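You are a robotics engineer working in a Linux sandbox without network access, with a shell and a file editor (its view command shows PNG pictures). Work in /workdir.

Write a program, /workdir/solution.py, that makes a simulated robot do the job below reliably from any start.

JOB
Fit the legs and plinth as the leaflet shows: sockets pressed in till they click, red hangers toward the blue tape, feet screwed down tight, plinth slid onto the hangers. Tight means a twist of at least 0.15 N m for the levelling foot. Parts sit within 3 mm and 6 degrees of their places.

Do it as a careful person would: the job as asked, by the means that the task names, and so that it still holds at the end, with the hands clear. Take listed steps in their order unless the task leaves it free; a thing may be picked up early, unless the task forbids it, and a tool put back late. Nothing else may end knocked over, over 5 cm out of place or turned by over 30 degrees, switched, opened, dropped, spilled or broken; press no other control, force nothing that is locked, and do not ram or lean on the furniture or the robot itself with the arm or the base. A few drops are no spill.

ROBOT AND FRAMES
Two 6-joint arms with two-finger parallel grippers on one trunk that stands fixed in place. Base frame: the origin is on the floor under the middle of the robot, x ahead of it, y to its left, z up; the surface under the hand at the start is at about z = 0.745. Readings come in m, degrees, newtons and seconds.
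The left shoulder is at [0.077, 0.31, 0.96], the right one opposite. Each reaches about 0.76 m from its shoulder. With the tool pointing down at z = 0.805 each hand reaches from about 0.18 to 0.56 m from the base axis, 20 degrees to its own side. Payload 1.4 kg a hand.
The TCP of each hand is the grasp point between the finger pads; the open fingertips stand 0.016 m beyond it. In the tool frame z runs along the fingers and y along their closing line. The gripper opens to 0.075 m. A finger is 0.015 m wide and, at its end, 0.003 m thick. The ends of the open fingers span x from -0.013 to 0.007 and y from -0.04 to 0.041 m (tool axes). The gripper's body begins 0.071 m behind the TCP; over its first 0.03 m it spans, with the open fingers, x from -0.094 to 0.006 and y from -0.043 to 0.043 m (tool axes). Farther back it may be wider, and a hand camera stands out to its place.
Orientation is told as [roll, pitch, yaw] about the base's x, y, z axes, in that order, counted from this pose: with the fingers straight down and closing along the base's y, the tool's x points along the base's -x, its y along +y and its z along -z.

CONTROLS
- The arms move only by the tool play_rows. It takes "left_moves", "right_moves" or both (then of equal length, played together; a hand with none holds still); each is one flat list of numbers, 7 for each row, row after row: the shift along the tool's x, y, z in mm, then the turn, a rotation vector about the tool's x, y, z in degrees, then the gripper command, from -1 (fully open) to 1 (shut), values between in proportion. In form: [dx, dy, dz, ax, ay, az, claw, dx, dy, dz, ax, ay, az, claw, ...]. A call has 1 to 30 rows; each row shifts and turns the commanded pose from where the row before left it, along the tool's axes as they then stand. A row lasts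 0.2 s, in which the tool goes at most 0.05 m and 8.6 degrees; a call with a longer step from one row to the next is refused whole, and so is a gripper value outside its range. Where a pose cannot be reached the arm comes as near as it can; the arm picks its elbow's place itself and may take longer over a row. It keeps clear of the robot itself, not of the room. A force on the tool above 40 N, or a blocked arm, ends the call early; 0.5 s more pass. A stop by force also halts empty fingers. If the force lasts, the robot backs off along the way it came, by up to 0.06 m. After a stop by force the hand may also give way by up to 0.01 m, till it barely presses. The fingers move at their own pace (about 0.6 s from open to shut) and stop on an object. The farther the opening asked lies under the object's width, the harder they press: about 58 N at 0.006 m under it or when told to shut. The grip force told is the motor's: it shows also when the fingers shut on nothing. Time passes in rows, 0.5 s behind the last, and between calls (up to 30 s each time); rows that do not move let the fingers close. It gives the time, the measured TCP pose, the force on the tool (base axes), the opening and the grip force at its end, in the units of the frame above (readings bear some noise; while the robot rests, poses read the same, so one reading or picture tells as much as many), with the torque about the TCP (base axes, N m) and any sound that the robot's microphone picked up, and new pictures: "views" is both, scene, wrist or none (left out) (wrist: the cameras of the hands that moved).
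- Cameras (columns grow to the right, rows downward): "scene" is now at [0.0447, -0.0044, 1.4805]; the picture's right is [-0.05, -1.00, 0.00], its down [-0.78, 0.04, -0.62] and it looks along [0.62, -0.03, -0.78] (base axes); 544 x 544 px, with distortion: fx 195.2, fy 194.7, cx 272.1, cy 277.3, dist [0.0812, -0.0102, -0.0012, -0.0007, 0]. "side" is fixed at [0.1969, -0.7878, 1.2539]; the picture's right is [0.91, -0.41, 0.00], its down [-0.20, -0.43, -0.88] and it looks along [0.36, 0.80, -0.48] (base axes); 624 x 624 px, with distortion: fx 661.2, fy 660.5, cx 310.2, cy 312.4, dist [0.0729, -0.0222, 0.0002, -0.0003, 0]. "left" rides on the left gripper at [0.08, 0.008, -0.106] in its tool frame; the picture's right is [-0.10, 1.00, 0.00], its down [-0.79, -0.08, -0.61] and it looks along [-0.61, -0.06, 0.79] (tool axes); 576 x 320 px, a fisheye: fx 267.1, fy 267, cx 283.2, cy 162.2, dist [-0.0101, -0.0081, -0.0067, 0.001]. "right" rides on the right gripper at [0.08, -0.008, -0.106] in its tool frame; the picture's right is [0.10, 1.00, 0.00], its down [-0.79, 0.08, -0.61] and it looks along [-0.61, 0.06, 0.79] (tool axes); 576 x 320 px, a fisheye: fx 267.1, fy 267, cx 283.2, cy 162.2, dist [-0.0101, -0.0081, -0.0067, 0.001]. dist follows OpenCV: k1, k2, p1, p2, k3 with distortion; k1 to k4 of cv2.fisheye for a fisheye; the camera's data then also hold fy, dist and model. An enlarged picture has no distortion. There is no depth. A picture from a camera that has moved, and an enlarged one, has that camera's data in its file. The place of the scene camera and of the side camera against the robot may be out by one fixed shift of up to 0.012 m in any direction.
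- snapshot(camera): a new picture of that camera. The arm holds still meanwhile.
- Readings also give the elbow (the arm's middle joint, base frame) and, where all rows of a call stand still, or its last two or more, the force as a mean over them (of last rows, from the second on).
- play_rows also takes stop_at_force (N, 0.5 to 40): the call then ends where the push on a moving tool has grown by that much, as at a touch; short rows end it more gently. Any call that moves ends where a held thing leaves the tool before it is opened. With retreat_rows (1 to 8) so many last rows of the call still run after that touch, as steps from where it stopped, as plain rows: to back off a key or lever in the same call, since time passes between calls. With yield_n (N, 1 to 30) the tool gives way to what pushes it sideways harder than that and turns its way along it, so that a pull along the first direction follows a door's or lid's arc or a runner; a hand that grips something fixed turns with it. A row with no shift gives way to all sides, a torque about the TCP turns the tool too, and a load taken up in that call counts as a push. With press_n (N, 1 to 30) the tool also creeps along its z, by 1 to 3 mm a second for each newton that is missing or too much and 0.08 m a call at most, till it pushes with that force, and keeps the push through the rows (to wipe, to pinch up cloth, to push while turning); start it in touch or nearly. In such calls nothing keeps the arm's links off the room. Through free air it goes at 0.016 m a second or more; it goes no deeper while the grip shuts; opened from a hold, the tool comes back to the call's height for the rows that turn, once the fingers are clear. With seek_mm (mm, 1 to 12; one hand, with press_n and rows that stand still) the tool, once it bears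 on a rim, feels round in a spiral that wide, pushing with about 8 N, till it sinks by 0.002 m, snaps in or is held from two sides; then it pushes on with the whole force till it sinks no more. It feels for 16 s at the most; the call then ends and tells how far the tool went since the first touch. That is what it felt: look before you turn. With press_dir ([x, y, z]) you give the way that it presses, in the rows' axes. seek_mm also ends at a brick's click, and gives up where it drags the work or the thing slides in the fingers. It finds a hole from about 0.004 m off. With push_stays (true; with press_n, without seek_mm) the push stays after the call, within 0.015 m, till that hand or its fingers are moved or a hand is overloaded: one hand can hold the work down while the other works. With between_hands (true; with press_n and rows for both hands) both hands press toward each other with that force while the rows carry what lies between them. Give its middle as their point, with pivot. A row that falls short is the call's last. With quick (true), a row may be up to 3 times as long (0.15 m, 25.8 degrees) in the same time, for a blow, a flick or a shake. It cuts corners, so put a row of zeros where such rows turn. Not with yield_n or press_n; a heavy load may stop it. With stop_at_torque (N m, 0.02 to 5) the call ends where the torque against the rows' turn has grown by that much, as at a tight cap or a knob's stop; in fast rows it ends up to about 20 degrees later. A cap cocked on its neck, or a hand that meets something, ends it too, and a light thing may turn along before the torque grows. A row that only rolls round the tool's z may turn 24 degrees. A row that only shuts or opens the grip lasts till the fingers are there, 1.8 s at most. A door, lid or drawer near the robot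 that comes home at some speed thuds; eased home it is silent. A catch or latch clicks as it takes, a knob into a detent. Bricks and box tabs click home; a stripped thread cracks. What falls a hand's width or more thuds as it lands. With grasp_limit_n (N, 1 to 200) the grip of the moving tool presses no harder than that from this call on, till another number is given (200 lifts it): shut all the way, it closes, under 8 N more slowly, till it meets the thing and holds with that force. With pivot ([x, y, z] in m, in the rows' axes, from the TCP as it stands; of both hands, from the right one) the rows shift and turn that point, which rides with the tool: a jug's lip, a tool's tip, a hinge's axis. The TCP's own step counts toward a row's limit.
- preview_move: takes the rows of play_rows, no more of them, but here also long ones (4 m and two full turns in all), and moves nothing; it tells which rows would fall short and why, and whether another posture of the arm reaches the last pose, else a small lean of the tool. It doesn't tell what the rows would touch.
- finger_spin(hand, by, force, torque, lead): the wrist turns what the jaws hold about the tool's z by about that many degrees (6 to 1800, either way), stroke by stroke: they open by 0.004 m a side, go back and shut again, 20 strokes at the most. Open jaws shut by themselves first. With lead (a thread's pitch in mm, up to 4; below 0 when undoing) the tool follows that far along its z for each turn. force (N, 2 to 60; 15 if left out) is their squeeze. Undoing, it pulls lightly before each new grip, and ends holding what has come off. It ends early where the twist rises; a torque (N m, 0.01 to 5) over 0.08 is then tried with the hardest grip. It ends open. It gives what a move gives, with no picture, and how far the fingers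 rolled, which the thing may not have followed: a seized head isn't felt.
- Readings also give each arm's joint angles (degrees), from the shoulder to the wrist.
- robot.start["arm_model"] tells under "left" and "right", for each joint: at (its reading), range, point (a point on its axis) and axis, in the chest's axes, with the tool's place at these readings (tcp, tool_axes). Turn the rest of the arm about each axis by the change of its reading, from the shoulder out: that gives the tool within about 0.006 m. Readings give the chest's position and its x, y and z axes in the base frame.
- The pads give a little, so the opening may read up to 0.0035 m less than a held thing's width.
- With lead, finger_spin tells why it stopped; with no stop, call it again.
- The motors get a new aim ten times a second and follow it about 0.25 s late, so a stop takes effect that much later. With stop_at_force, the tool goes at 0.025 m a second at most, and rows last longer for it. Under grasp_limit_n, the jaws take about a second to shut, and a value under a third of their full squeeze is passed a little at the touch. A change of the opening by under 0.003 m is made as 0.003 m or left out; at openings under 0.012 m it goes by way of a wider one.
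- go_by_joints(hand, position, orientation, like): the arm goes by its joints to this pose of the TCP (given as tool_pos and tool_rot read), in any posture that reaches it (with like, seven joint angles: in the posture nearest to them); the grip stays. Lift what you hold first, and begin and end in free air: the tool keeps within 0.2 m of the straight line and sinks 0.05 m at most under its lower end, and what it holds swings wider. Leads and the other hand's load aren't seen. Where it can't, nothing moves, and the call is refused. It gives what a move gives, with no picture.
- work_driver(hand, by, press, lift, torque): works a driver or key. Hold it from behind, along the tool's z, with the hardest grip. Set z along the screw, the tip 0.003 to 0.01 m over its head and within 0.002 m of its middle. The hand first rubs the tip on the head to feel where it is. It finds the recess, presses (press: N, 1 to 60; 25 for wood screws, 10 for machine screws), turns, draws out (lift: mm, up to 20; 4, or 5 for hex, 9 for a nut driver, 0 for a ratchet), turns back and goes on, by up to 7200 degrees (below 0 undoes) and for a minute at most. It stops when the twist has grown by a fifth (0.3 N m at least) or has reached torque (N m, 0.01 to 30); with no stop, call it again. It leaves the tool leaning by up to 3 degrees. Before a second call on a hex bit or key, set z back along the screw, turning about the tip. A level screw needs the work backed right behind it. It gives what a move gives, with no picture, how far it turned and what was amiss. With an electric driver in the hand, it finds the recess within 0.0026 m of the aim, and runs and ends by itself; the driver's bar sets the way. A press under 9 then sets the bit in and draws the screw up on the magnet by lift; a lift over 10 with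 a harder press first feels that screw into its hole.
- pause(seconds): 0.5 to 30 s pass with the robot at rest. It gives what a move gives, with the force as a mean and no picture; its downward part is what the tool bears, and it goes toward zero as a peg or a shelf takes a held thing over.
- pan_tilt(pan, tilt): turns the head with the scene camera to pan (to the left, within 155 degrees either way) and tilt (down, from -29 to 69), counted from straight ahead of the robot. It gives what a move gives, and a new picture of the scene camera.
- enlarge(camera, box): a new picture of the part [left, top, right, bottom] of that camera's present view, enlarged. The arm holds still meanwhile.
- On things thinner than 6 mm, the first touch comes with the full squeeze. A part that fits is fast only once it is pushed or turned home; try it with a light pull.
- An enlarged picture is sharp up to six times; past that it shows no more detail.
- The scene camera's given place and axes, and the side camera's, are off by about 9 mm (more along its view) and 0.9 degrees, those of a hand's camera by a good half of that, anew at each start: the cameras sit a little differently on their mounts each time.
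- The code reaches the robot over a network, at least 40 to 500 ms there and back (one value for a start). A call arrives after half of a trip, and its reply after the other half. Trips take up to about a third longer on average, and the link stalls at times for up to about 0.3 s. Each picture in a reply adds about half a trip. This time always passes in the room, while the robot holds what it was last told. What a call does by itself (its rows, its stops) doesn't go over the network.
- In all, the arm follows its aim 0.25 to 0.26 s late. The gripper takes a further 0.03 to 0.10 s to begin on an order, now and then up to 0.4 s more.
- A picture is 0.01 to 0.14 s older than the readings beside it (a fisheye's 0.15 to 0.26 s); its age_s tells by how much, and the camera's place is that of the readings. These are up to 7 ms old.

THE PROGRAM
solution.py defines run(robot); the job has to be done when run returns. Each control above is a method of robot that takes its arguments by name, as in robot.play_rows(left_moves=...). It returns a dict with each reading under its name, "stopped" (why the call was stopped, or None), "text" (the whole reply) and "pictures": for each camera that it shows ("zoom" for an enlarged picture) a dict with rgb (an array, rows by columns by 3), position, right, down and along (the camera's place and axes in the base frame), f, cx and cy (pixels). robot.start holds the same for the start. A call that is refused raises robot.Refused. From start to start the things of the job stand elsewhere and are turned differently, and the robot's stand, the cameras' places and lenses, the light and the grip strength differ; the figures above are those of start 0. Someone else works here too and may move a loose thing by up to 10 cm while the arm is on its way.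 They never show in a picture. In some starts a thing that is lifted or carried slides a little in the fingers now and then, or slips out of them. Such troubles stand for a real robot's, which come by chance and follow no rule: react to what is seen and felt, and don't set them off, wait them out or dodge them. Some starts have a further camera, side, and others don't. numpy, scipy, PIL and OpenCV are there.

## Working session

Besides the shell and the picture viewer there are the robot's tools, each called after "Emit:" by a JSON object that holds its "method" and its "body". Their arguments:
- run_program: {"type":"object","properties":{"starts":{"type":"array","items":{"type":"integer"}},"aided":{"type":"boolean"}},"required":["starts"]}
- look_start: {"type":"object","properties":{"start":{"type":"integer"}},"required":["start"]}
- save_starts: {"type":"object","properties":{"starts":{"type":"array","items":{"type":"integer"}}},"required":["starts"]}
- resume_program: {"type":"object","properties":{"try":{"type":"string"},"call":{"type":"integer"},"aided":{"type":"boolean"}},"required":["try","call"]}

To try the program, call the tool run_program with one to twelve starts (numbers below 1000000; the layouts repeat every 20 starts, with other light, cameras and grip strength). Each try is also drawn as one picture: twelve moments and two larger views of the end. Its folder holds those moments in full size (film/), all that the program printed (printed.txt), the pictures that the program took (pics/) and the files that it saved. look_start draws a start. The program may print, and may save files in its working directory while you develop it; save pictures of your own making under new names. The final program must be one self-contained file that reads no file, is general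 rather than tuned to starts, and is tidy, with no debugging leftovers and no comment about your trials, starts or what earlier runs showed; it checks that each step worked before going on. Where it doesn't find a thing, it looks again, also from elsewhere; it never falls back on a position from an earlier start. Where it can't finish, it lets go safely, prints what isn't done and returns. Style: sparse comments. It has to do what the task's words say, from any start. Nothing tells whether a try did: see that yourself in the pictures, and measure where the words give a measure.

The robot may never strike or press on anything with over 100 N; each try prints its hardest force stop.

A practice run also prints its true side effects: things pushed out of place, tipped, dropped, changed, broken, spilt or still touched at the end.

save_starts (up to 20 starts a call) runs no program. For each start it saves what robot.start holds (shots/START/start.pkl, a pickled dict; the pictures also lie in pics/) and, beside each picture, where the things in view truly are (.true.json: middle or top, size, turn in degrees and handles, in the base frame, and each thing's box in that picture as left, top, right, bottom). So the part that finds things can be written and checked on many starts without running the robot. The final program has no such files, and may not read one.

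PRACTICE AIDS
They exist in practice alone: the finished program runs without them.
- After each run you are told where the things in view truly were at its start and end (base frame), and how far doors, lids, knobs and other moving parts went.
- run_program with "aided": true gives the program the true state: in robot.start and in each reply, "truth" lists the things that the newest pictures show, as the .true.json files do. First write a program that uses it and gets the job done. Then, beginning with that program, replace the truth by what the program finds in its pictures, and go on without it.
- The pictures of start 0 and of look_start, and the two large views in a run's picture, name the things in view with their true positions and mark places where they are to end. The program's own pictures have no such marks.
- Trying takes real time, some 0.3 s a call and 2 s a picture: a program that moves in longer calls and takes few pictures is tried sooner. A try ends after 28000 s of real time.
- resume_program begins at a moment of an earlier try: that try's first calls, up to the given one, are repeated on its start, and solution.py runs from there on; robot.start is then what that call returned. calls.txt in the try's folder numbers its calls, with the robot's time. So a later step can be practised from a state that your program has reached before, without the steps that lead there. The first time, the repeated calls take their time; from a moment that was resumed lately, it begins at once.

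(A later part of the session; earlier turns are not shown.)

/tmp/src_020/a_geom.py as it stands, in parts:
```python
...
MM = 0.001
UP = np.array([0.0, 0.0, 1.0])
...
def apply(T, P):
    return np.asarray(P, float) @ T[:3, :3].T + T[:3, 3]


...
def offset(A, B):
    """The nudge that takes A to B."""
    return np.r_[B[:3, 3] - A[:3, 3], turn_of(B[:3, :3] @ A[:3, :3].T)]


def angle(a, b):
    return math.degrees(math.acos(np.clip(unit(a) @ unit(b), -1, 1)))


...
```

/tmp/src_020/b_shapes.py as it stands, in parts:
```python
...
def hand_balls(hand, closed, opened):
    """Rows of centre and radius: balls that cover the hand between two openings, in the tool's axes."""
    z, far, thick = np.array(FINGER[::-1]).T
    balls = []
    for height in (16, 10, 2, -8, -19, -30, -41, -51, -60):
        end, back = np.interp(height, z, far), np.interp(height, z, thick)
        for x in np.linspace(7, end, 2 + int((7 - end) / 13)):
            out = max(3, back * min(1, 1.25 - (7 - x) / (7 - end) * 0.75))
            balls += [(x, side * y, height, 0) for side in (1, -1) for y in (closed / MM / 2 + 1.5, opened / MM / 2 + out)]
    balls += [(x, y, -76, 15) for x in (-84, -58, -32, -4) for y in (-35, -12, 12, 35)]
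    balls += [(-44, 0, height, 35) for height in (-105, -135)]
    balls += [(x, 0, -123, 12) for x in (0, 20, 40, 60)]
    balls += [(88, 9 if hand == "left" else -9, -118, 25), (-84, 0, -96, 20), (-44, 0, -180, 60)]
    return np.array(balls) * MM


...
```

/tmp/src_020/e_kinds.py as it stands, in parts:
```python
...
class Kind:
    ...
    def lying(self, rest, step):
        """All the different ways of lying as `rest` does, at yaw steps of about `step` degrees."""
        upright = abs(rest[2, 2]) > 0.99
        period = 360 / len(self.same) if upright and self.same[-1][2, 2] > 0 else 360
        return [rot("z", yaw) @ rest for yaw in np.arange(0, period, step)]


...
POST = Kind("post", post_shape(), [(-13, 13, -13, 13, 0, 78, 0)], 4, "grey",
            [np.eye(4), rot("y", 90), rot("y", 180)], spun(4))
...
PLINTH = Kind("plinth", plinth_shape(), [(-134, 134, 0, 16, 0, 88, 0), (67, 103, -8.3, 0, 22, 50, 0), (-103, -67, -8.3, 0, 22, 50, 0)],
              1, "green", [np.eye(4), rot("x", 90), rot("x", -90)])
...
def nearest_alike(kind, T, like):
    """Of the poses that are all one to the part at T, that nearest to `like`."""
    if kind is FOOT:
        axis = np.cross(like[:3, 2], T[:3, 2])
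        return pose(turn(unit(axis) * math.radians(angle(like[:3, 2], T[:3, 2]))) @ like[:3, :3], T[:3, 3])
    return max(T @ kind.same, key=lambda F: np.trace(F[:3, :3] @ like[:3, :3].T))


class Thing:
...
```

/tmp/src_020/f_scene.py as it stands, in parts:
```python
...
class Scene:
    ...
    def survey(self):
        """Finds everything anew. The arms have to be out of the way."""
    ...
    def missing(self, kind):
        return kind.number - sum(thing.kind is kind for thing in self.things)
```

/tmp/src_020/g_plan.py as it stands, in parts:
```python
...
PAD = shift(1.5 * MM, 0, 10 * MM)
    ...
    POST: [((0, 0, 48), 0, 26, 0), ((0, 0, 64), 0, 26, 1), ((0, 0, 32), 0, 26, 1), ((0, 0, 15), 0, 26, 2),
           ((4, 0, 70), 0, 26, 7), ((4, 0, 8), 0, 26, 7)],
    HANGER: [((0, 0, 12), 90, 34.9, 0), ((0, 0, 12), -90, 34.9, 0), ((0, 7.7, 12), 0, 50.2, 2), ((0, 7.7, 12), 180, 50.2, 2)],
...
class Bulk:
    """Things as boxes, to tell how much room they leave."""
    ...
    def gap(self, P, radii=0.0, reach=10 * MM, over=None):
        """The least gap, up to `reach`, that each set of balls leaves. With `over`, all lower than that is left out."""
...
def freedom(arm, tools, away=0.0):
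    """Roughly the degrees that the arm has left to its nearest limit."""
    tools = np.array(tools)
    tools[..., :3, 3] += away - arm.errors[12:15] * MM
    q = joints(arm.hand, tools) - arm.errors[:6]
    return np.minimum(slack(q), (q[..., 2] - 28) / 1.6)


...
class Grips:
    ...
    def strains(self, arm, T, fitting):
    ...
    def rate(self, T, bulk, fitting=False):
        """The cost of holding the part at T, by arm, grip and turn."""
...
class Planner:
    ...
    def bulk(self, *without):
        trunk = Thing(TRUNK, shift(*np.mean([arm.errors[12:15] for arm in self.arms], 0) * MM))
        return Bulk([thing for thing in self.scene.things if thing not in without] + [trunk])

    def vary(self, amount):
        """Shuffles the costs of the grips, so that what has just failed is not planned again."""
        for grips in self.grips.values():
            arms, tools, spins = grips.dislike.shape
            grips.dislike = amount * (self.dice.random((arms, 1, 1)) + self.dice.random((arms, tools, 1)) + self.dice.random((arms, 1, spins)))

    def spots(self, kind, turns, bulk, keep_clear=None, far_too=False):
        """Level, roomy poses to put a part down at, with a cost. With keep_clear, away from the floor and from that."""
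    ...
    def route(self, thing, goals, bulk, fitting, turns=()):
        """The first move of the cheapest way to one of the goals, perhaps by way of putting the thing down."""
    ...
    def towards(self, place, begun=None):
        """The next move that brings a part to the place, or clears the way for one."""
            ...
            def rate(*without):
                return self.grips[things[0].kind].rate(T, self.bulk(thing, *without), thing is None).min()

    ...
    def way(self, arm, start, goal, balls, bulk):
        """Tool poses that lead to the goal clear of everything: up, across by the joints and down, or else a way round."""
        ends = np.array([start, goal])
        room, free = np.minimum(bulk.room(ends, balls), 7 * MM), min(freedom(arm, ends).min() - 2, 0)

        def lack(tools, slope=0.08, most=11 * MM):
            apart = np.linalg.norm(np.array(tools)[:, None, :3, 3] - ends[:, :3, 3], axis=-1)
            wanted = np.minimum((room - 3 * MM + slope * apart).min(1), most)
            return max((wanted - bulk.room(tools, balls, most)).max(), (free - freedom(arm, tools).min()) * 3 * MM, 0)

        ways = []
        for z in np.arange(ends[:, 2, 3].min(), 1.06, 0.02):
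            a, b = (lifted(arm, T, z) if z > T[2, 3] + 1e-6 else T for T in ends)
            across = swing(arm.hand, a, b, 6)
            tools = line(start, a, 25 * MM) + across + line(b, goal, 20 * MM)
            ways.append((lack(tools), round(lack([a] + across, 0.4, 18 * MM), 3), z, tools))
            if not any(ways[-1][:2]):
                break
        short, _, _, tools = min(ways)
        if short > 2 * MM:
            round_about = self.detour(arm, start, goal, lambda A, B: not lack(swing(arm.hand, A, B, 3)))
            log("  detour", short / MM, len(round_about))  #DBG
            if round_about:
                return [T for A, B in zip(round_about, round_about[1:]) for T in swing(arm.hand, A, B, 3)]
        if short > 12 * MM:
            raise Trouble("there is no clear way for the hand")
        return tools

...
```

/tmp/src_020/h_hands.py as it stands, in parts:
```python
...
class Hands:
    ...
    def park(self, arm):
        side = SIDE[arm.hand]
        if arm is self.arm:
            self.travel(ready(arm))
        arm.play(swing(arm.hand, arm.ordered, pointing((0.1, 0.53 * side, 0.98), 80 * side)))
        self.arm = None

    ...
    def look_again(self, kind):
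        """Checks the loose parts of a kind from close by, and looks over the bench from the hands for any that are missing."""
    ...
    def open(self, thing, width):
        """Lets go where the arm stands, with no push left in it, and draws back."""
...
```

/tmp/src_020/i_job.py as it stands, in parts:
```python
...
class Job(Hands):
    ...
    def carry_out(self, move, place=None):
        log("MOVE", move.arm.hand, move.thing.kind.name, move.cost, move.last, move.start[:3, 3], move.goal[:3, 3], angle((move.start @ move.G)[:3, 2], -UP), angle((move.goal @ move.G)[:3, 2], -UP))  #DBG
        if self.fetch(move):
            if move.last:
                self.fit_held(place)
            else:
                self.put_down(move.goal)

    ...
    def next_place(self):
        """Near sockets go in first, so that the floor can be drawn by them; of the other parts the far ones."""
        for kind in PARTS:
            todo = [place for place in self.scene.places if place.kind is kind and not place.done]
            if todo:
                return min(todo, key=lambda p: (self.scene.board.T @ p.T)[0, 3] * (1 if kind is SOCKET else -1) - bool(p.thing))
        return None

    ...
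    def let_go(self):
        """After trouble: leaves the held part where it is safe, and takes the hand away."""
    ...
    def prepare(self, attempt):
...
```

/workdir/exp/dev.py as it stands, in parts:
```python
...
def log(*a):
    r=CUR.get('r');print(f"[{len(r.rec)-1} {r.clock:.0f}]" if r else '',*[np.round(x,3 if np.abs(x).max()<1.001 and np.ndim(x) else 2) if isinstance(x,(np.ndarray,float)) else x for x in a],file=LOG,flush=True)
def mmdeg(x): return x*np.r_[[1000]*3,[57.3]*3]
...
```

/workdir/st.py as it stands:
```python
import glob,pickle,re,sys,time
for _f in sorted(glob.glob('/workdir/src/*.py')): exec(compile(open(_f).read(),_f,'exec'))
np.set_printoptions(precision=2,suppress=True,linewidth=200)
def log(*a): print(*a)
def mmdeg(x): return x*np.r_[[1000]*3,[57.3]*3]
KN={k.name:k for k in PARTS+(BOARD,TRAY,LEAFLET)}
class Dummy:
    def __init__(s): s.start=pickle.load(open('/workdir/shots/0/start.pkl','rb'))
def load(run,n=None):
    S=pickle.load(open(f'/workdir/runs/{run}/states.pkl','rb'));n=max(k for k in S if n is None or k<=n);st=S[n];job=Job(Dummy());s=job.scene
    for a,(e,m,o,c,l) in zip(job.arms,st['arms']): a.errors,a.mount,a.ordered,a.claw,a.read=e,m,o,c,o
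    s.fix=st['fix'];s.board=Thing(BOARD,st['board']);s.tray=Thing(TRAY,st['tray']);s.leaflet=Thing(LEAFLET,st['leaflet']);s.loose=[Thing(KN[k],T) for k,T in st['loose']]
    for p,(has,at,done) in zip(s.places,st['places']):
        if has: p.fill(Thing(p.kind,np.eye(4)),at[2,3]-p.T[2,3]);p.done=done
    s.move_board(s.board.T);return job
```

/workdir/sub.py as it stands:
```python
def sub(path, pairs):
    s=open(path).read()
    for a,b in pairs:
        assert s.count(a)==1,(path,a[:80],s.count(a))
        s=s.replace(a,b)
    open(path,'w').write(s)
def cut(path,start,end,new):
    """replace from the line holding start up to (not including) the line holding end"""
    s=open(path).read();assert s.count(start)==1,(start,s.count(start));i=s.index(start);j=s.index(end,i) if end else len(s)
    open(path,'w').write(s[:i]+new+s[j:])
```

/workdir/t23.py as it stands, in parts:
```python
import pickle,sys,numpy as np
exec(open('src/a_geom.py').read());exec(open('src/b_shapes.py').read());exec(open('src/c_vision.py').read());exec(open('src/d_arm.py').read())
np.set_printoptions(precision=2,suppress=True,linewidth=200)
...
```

View /tmp/a.png

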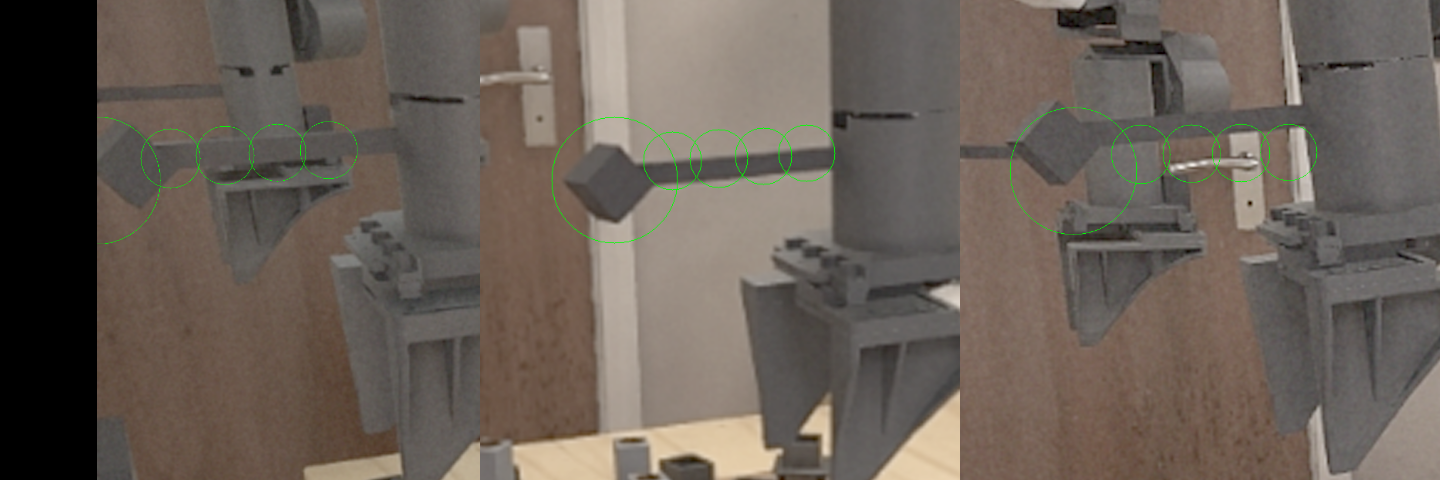

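```bash
cd /workdir && python3 - <<'E'
from sub import *
sub('src/b_shapes.py',[('''    balls += [(88, 9 if hand == "left" else -9, -118, 25), (-84, 0, -96, 20), (-44, 0, -180, 60)]
''','''    aside = 8 if hand == "left" else -8
    balls += [(x, aside + y, height, 4) for x, height in ((71, -113), (104, -118), (89, -99), (85, -132)) for y in (-12, 12)]
    balls += [(87, aside, -116, 15), (-84, 0, -96, 20), (-44, 0, -180, 60)]
''')])
sub('src/g_plan.py',[('((4, 0, 70), 0, 26, 7), ((4, 0, 8), 0, 26, 7)],','((4, 0, 70), 0, 26, 7), ((4, 0, 8), 0, 26, 7), ((7, 0, 73), 0, 26, 14), ((7, 0, 5), 0, 26, 14)],'),
('round(lack([a] + across, 0.4, 18 * MM), 3)','round(lack([a] + across, 1, 26 * MM), 3)')])
E
python3 - <<'E'
exec(open('st.py').read())
for run,n in (('020_start121',423),('020_start121',440),('020_start121',457),('017_start101',None),('020_start123',483)):
    job=load(run,n);s=job.scene;t0=time.time();m=job.plan.towards(job.next_place())
    print(run,n,m.cost,m.thing and (m.thing.kind.name,(m.G@PAD)[:3,3]*1000,freedom(m.arm,m.start@m.G),angle((m.start@m.G)[:3,2],-UP),m.goal[:3,3]),time.time()-t0)
E
(python3 mock.py 0 1 2 3 4 5 6 7 8 9 > /tmp/m1 2>&1 & python3 mock.py 10 11 12 13 14 15 16 17 18 > /tmp/m2 2>&1; wait); cat /tmp/m1 /tmp/m2 | sed -e 's/[LR]so[0-9]* //g; s/[LR]po[0-9] //g; s/[LR]fo[0-9] //g; s/[LR]ha[0-9] //g; s/  */ /g'
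```

```text
020_start121 423 inf None 0.12576866149902344
020_start121 440 162.80766368115204 ('post', array([4., 0., 8.]), np.float64(3.507123190992054), 45.36808441079127, array([0.37, 0.48, 0.76])) 4.543261289596558
020_start121 457 171.3555231644799 ('post', array([4., 0., 8.]), np.float64(2.519519112258326), 45.227334041864545, array([0.37, 0.48, 0.76])) 4.138176202774048
017_start101 None 62.98555759780116 ('post', array([4., 0., 8.]), np.float64(3.3191612935934423), 44.01206984848745, array([0.41, 0.48, 0.76])) 3.754892110824585
020_start123 483 124.71641681787972 ('hanger', array([ 0. ,  7.7, 12. ]), np.float64(18.607479512585343), 24.104188089207142, array([ 0.28, -0.05,  0.77])) 0.7265748977661133
0 28s sim 1324 calls 810 pics 239 done 15: DRAG right [-80. 20. 0. 0. 0. -20.] Lso~13 Rha~14 Rfo19 Rfo10 Rpl9
1 43s sim 1494 calls 915 pics 257 done 15: Lso~10 Rha~1 DRAG right [-80. 20. 0. 0. 0. -20.] Lso~8 Lpo~8 Lpo~39 Lpo~18 Rha~21 Lha12 Rfo18 Rpl12
2 32s sim 1391 calls 841 pics 243 done 15: Rha~1 DRAG right [-80. -20. 0. 0. 0. -10.] Lso~8 Rha~14 Rha13 Rpl4
3 32s sim 1325 calls 800 pics 237 done 15: Rpo~0 Rfo~0 DRAG right [-80. -40. 0. 0. 0. 20.] Rha~20 Rpl2
4 36s sim 1347 calls 834 pics 237 done 15: Lha14 Rha~9 Rfo~18 Rpl~15 Lpl8
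5 40s sim 1437 calls 860 pics 247 done 15: Lpo~0 Lfo~2 DRAG left [-80. 40. 0. 0. 0. 0.] Lpo~25 Lpo12 Lha10 Rha~13 Rfo~21 Rpl~18 Lpl11
6 28s sim 1334 calls 800 pics 237 done 15: Lpo~0 Lso~3 DRAG left [-80. 0. 0. 0. 0. -20.] Rfo~14 Rfo10 Rpl5
7 35s sim 1375 calls 833 pics 233 done 15: Lso~8 Lpo~34 Rha~12 Lha10 Rfo~28 Lfo12 Rpl~13 Lpl6
8 39s sim 1436 calls 858 pics 245 done 15: Lpo~0 Rfo~0 Rfo~0 DRAG right [-80. -40. 0. 0. 0. 0.] Lso~9 Lpo~8 Rfo~19 Rpl3
9 39s sim 1316 calls 796 pics 229 done 15: Lpo~23 Rha~18 Rfo12 Rpl~13 Lpl6
10 35s sim 1405 calls 836 pics 241 done 15: Rfo~0 Rha~1 Rfo~2 DRAG right [-80. -40. 0. 0. 0. 0.] Lpo~7 Rha~10 Rpl4
11 40s sim 1389 calls 834 pics 241 done 15: Lfo~0 DRAG right [-80. -40. 0. 0. 0. 0.] Lpo11 Lpo~22 HIT leaflet -2 ['fetch', 'take'] Rpo13 Lpo~151 Lpo~16 Rha~10 Rpl4
12 36s sim 1451 calls 865 pics 245 done 15: Lpo~0 Rpo~0 DRAG right [-80. 40. 0. 0. 0. -10.] Rha~10 Rha~11 Rfo~15 Rpl~22 Rpl12
13 29s sim 1343 calls 809 pics 239 done 15: Lpo~0 DRAG left [-80. -40. 0. 0. 0. -20.] Lso~14 Rha~11 Rpl9
14 40s sim 1476 calls 895 pics 253 done 15: Lso~10 Rfo~0 Rha~1 Rfo~2 DRAG right [-80. -40. 0. 0. 0. 0.] Lso~10 Rpo11 Lpo12 Lpo~13 Lpo~17 Rha~12 Rpl~16 Rpl3
15 25s sim 1297 calls 787 pics 227 done 15: Lso~12 Rha~8 Rpl0
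16 38s sim 1424 calls 845 pics 243 done 15: Lfo~0 Lfo~0 DRAG right [-80. -40. 0. 0. 0. 0.] Lpo~18 Lpo~28 Rpo~16 Rfo~21 Rpl1
17 25s sim 1318 calls 791 pics 235 done 15: DRAG right [-80. 0. 0. 0. 0. -20.] Lso~12 Lpo~17 Lfo13 Rpl6
18 35s sim 1394 calls 840 pics 243 done 15: Rpo~0 Rfo~0 Rha~3 DRAG right [-80. -40. 0. 0. 0. 0.] Lso~8 Rha~9 Rpl4
```

```bash
cd /workdir && python3 - <<'E'
exec(open('st.py').read())
for run,n in (('020_start121',423),('020_start121',440),('020_start121',457)):
    job=load(run,n);s=job.scene;g=job.plan.grips[POST];arm=job.arms[0]
    t=[t for t in s.loose if t.kind is POST][0];b=job.plan.bulk(t)
    r=g.rate(t.T,b)[0];st=g.strains(arm,t.T,False);print(n,t.T[:3,3]*1000,t.T[:3,2])
    tools=t.T@g.tools;fr=freedom(arm,tools)
    for i,j in zip(*np.nonzero((fr>-3)&(tools[...,2,2]<-.6))):
        F=tools[i,j];balls=g.balls[arm][i];P=apply(F,balls[:,:3]);gaps=b.gap(P[:,None],balls[:,3:4]);k=gaps.argmin()
        print('  ',((g.tools[i,j]@PAD)[:3,3]*1000).round(),'lean',round(angle(F[:3,2],-UP),1),'free',fr[i,j].round(1),'strain',st[i,j].round(1),'rate',r[i,j].round(1),'gap',(gaps[k]*1000).round(1),balls[k]*1000,P[k])
E
```

```text
423 [698.91 304.43 752.34] [ 0.99  0.16 -0.01]
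   [ 0.  0. 32.] lean 52.2 free 3.3 strain 12.3 rate inf gap -8.4 [ 104.   -4. -118.    4.] [0.57 0.28 0.75]
   [ 0.  0. 15.] lean 52.2 free 13.0 strain 8.6 rate inf gap -8.3 [ 104.   -4. -118.    4.] [0.55 0.28 0.75]
   [4. 0. 8.] lean 52.2 free 15.9 strain 13.0 rate inf gap -10.8 [  87.    8. -116.   15.] [0.56 0.29 0.76]
   [4. 0. 8.] lean 44.7 free 1.5 strain inf rate inf gap -5.2 [  7.  -22.5  16.    0. ] [0.71 0.28 0.74]
   [7. 0. 5.] lean 52.2 free 17.1 strain 19.8 rate inf gap -13.8 [  87.    8. -116.   15.] [0.55 0.29 0.76]
   [7. 0. 5.] lean 44.7 free 4.0 strain 23.7 rate inf gap -8.1 [  7.  -22.5  16.    0. ] [0.71 0.28 0.74]
440 [699.24 301.32 756.44] [0.99 0.16 0.01]
   [ 0.  0. 32.] lean 52.9 free 4.9 strain 11.4 rate inf gap -5.8 [ 104.   -4. -118.    4.] [0.57 0.28 0.75]
   [ 0.  0. 15.] lean 52.9 free 14.0 strain 8.5 rate inf gap -5.9 [ 104.   -4. -118.    4.] [0.55 0.27 0.75]
   [4. 0. 8.] lean 52.9 free 16.8 strain 13.0 rate inf gap -8.6 [  87.    8. -116.   15.] [0.56 0.29 0.76]
   [4. 0. 8.] lean 45.4 free 3.5 strain 19.1 rate 123.8 gap -0.7 [  7.  -22.5  16.    0. ] [0.71 0.28 0.74]
   [7. 0. 5.] lean 52.9 free 17.9 strain 19.9 rate inf gap -11.6 [  87.    8. -116.   15.] [0.55 0.29 0.76]
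   [7. 0. 5.] lean 45.4 free 5.7 strain 22.8 rate inf gap -3.7 [  7.  -22.5  16.    0. ] [0.71 0.28 0.74]
457 [699.85 301.93 754.94] [0.99 0.16 0.  ]
   [ 0.  0. 32.] lean 52.7 free 4.1 strain 11.9 rate inf gap -7.0 [ 104.   -4. -118.    4.] [0.57 0.28 0.75]
   [ 0.  0. 15.] lean 52.7 free 13.5 strain 8.6 rate inf gap -7.1 [ 104.   -4. -118.    4.] [0.55 0.27 0.75]
   [4. 0. 8.] lean 52.7 free 16.3 strain 13.0 rate inf gap -9.7 [  87.    8. -116.   15.] [0.56 0.29 0.76]
   [4. 0. 8.] lean 45.2 free 2.5 strain 25.7 rate 132.3 gap -2.3 [  7.  -22.5  16.    0. ] [0.71 0.28 0.74]
   [7. 0. 5.] lean 52.7 free 17.4 strain 19.9 rate inf gap -12.7 [  87.    8. -116.   15.] [0.55 0.29 0.76]
   [7. 0. 5.] lean 45.2 free 4.8 strain 23.3 rate inf gap -5.3 [  7.  -22.5  16.    0. ] [0.71 0.28 0.74]
```

```bash
cd /workdir && python3 - <<'E'
from sub import *
sub('src/g_plan.py',[('((4, 0, 8), 0, 26, 7), ((7, 0, 73), 0, 26, 14), ((7, 0, 5), 0, 26, 14)]','((-4, 0, 8), 0, 26, 7), ((7, 0, 73), 0, 26, 14), ((-7, 0, 5), 0, 26, 14)]')])
E
python3 - <<'E'
exec(open('st.py').read())
for run,n in (('020_start121',423),('020_start121',440),('020_start121',457),('017_start101',None)):
    job=load(run,n);s=job.scene;t0=time.time();m=job.plan.towards(job.next_place())
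    print(run,n,m.cost,m.thing and (m.thing.kind.name,(m.G@PAD)[:3,3]*1000,freedom(m.arm,m.start@m.G),angle((m.start@m.G)[:3,2],-UP),m.goal[:3,3]),time.time()-t0)
E
cat > exp/e14.py <<'E'


LIMIT=1100
def _truth(tag,word='short'):
    r=CUR['r'].snapshot(camera='scene');t=[t for t in r.get('truth',[]) if word in t['name']]
    log('   TRUTH',tag,[(np.round(np.array(x['centre'])*1000),x['tilt'],x['yaw']) for x in t]);return t
def _work14(job):
    dice=np.random.default_rng(int(CUR['r'].start['left_tool_pos'][0]*1e4));s=job.scene
    job.prepare(int(dice.integers(2)))
    for t in [t for t in s.loose if t.kind is POST and t.T[0,3]>.66 and t.T[2,2]<.5]:
        for _ in range(6):
            if t.T[2,2]>.9: break
            b=job.plan.bulk(t);goals=job.plan.spots(POST,POST.lying(np.eye(4),30),b)
            m=job.plan.route(t,goals,b,False,[T for rest in POST.rests for T in POST.lying(rest,30)]);m.last=False
            if m.cost==np.inf: log('NO ROUTE');break
            try: job.carry_out(m)
            except Trouble as e: log('TROUBLE',e);job.let_go()
        job.survey()
    t=s.loose[dice.integers(len(s.loose))];s.loose.remove(t);log('HIDE',t.kind.name,t.T[:3,3])
    hide=Thing(t.kind,t.T);_bulk=Planner.bulk
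    def bulk(p,*w):
        b=_bulk(p,*w);b.boxes+=Bulk([hide]).boxes;return b
    Planner.bulk=bulk;_loc=job.locate;job.locate=lambda t:True
    try: job.look_again(t.kind)
    except Trouble as e: log('TROUBLE',e)
    Planner.bulk=_bulk;job.locate=_loc
    log('REFOUND',s.missing(t.kind),[(u.kind.name,mmdeg(offset(t.T,nearest_alike(t.kind,u.T,t.T)))) for u in s.loose[-1:] if u.kind is t.kind]);job.survey()
    for i in range(14):
        t=[t for t in s.loose if t.kind is PLINTH][0];b=job.plan.bulk(t);goals=job.plan.spots(PLINTH,PLINTH.lying(np.eye(4),30),b);m=None
        for k in dice.permutation(len(goals)):
            job.plan.vary(6);m=job.plan.route(t,[goals[k]],b,False);m.last=False
            if m.cost<30: break
        else: log('NO SPOT');break
        try: job.carry_out(m)
        except Trouble as e: log('TROUBLE',e);_truth('trouble');job.let_go();job.survey();continue
        _truth('released');job.park(job.arm);x=_truth('parked')
        if x and x[0]['tilt']>20: log('TOPPLED');break
Job.work=_work14
E
./build.sh exp/dev.py exp/e14.py
```

```text
020_start121 423 69.72040683039107 ('post', array([-7.,  0.,  5.]), np.float64(3.8287940170034185), 44.67379441793101, array([0.37, 0.48, 0.76])) 3.30006742477417
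020_start121 440 57.90948958521686 ('post', array([-4.,  0.,  8.]), np.float64(3.477910553234267), 45.36808441079127, array([0.37, 0.48, 0.76])) 3.077199935913086
020_start121 457 65.2105551501411 ('post', array([-4.,  0.,  8.]), np.float64(2.482251128955373), 45.227334041864545, array([0.37, 0.48, 0.76])) 3.007173538208008
017_start101 None 62.415074360747276 ('post', array([-4.,  0.,  8.]), np.float64(3.050395046860044), 44.01206984848745, array([0.44, 0.17, 0.77])) 2.802712917327881
```

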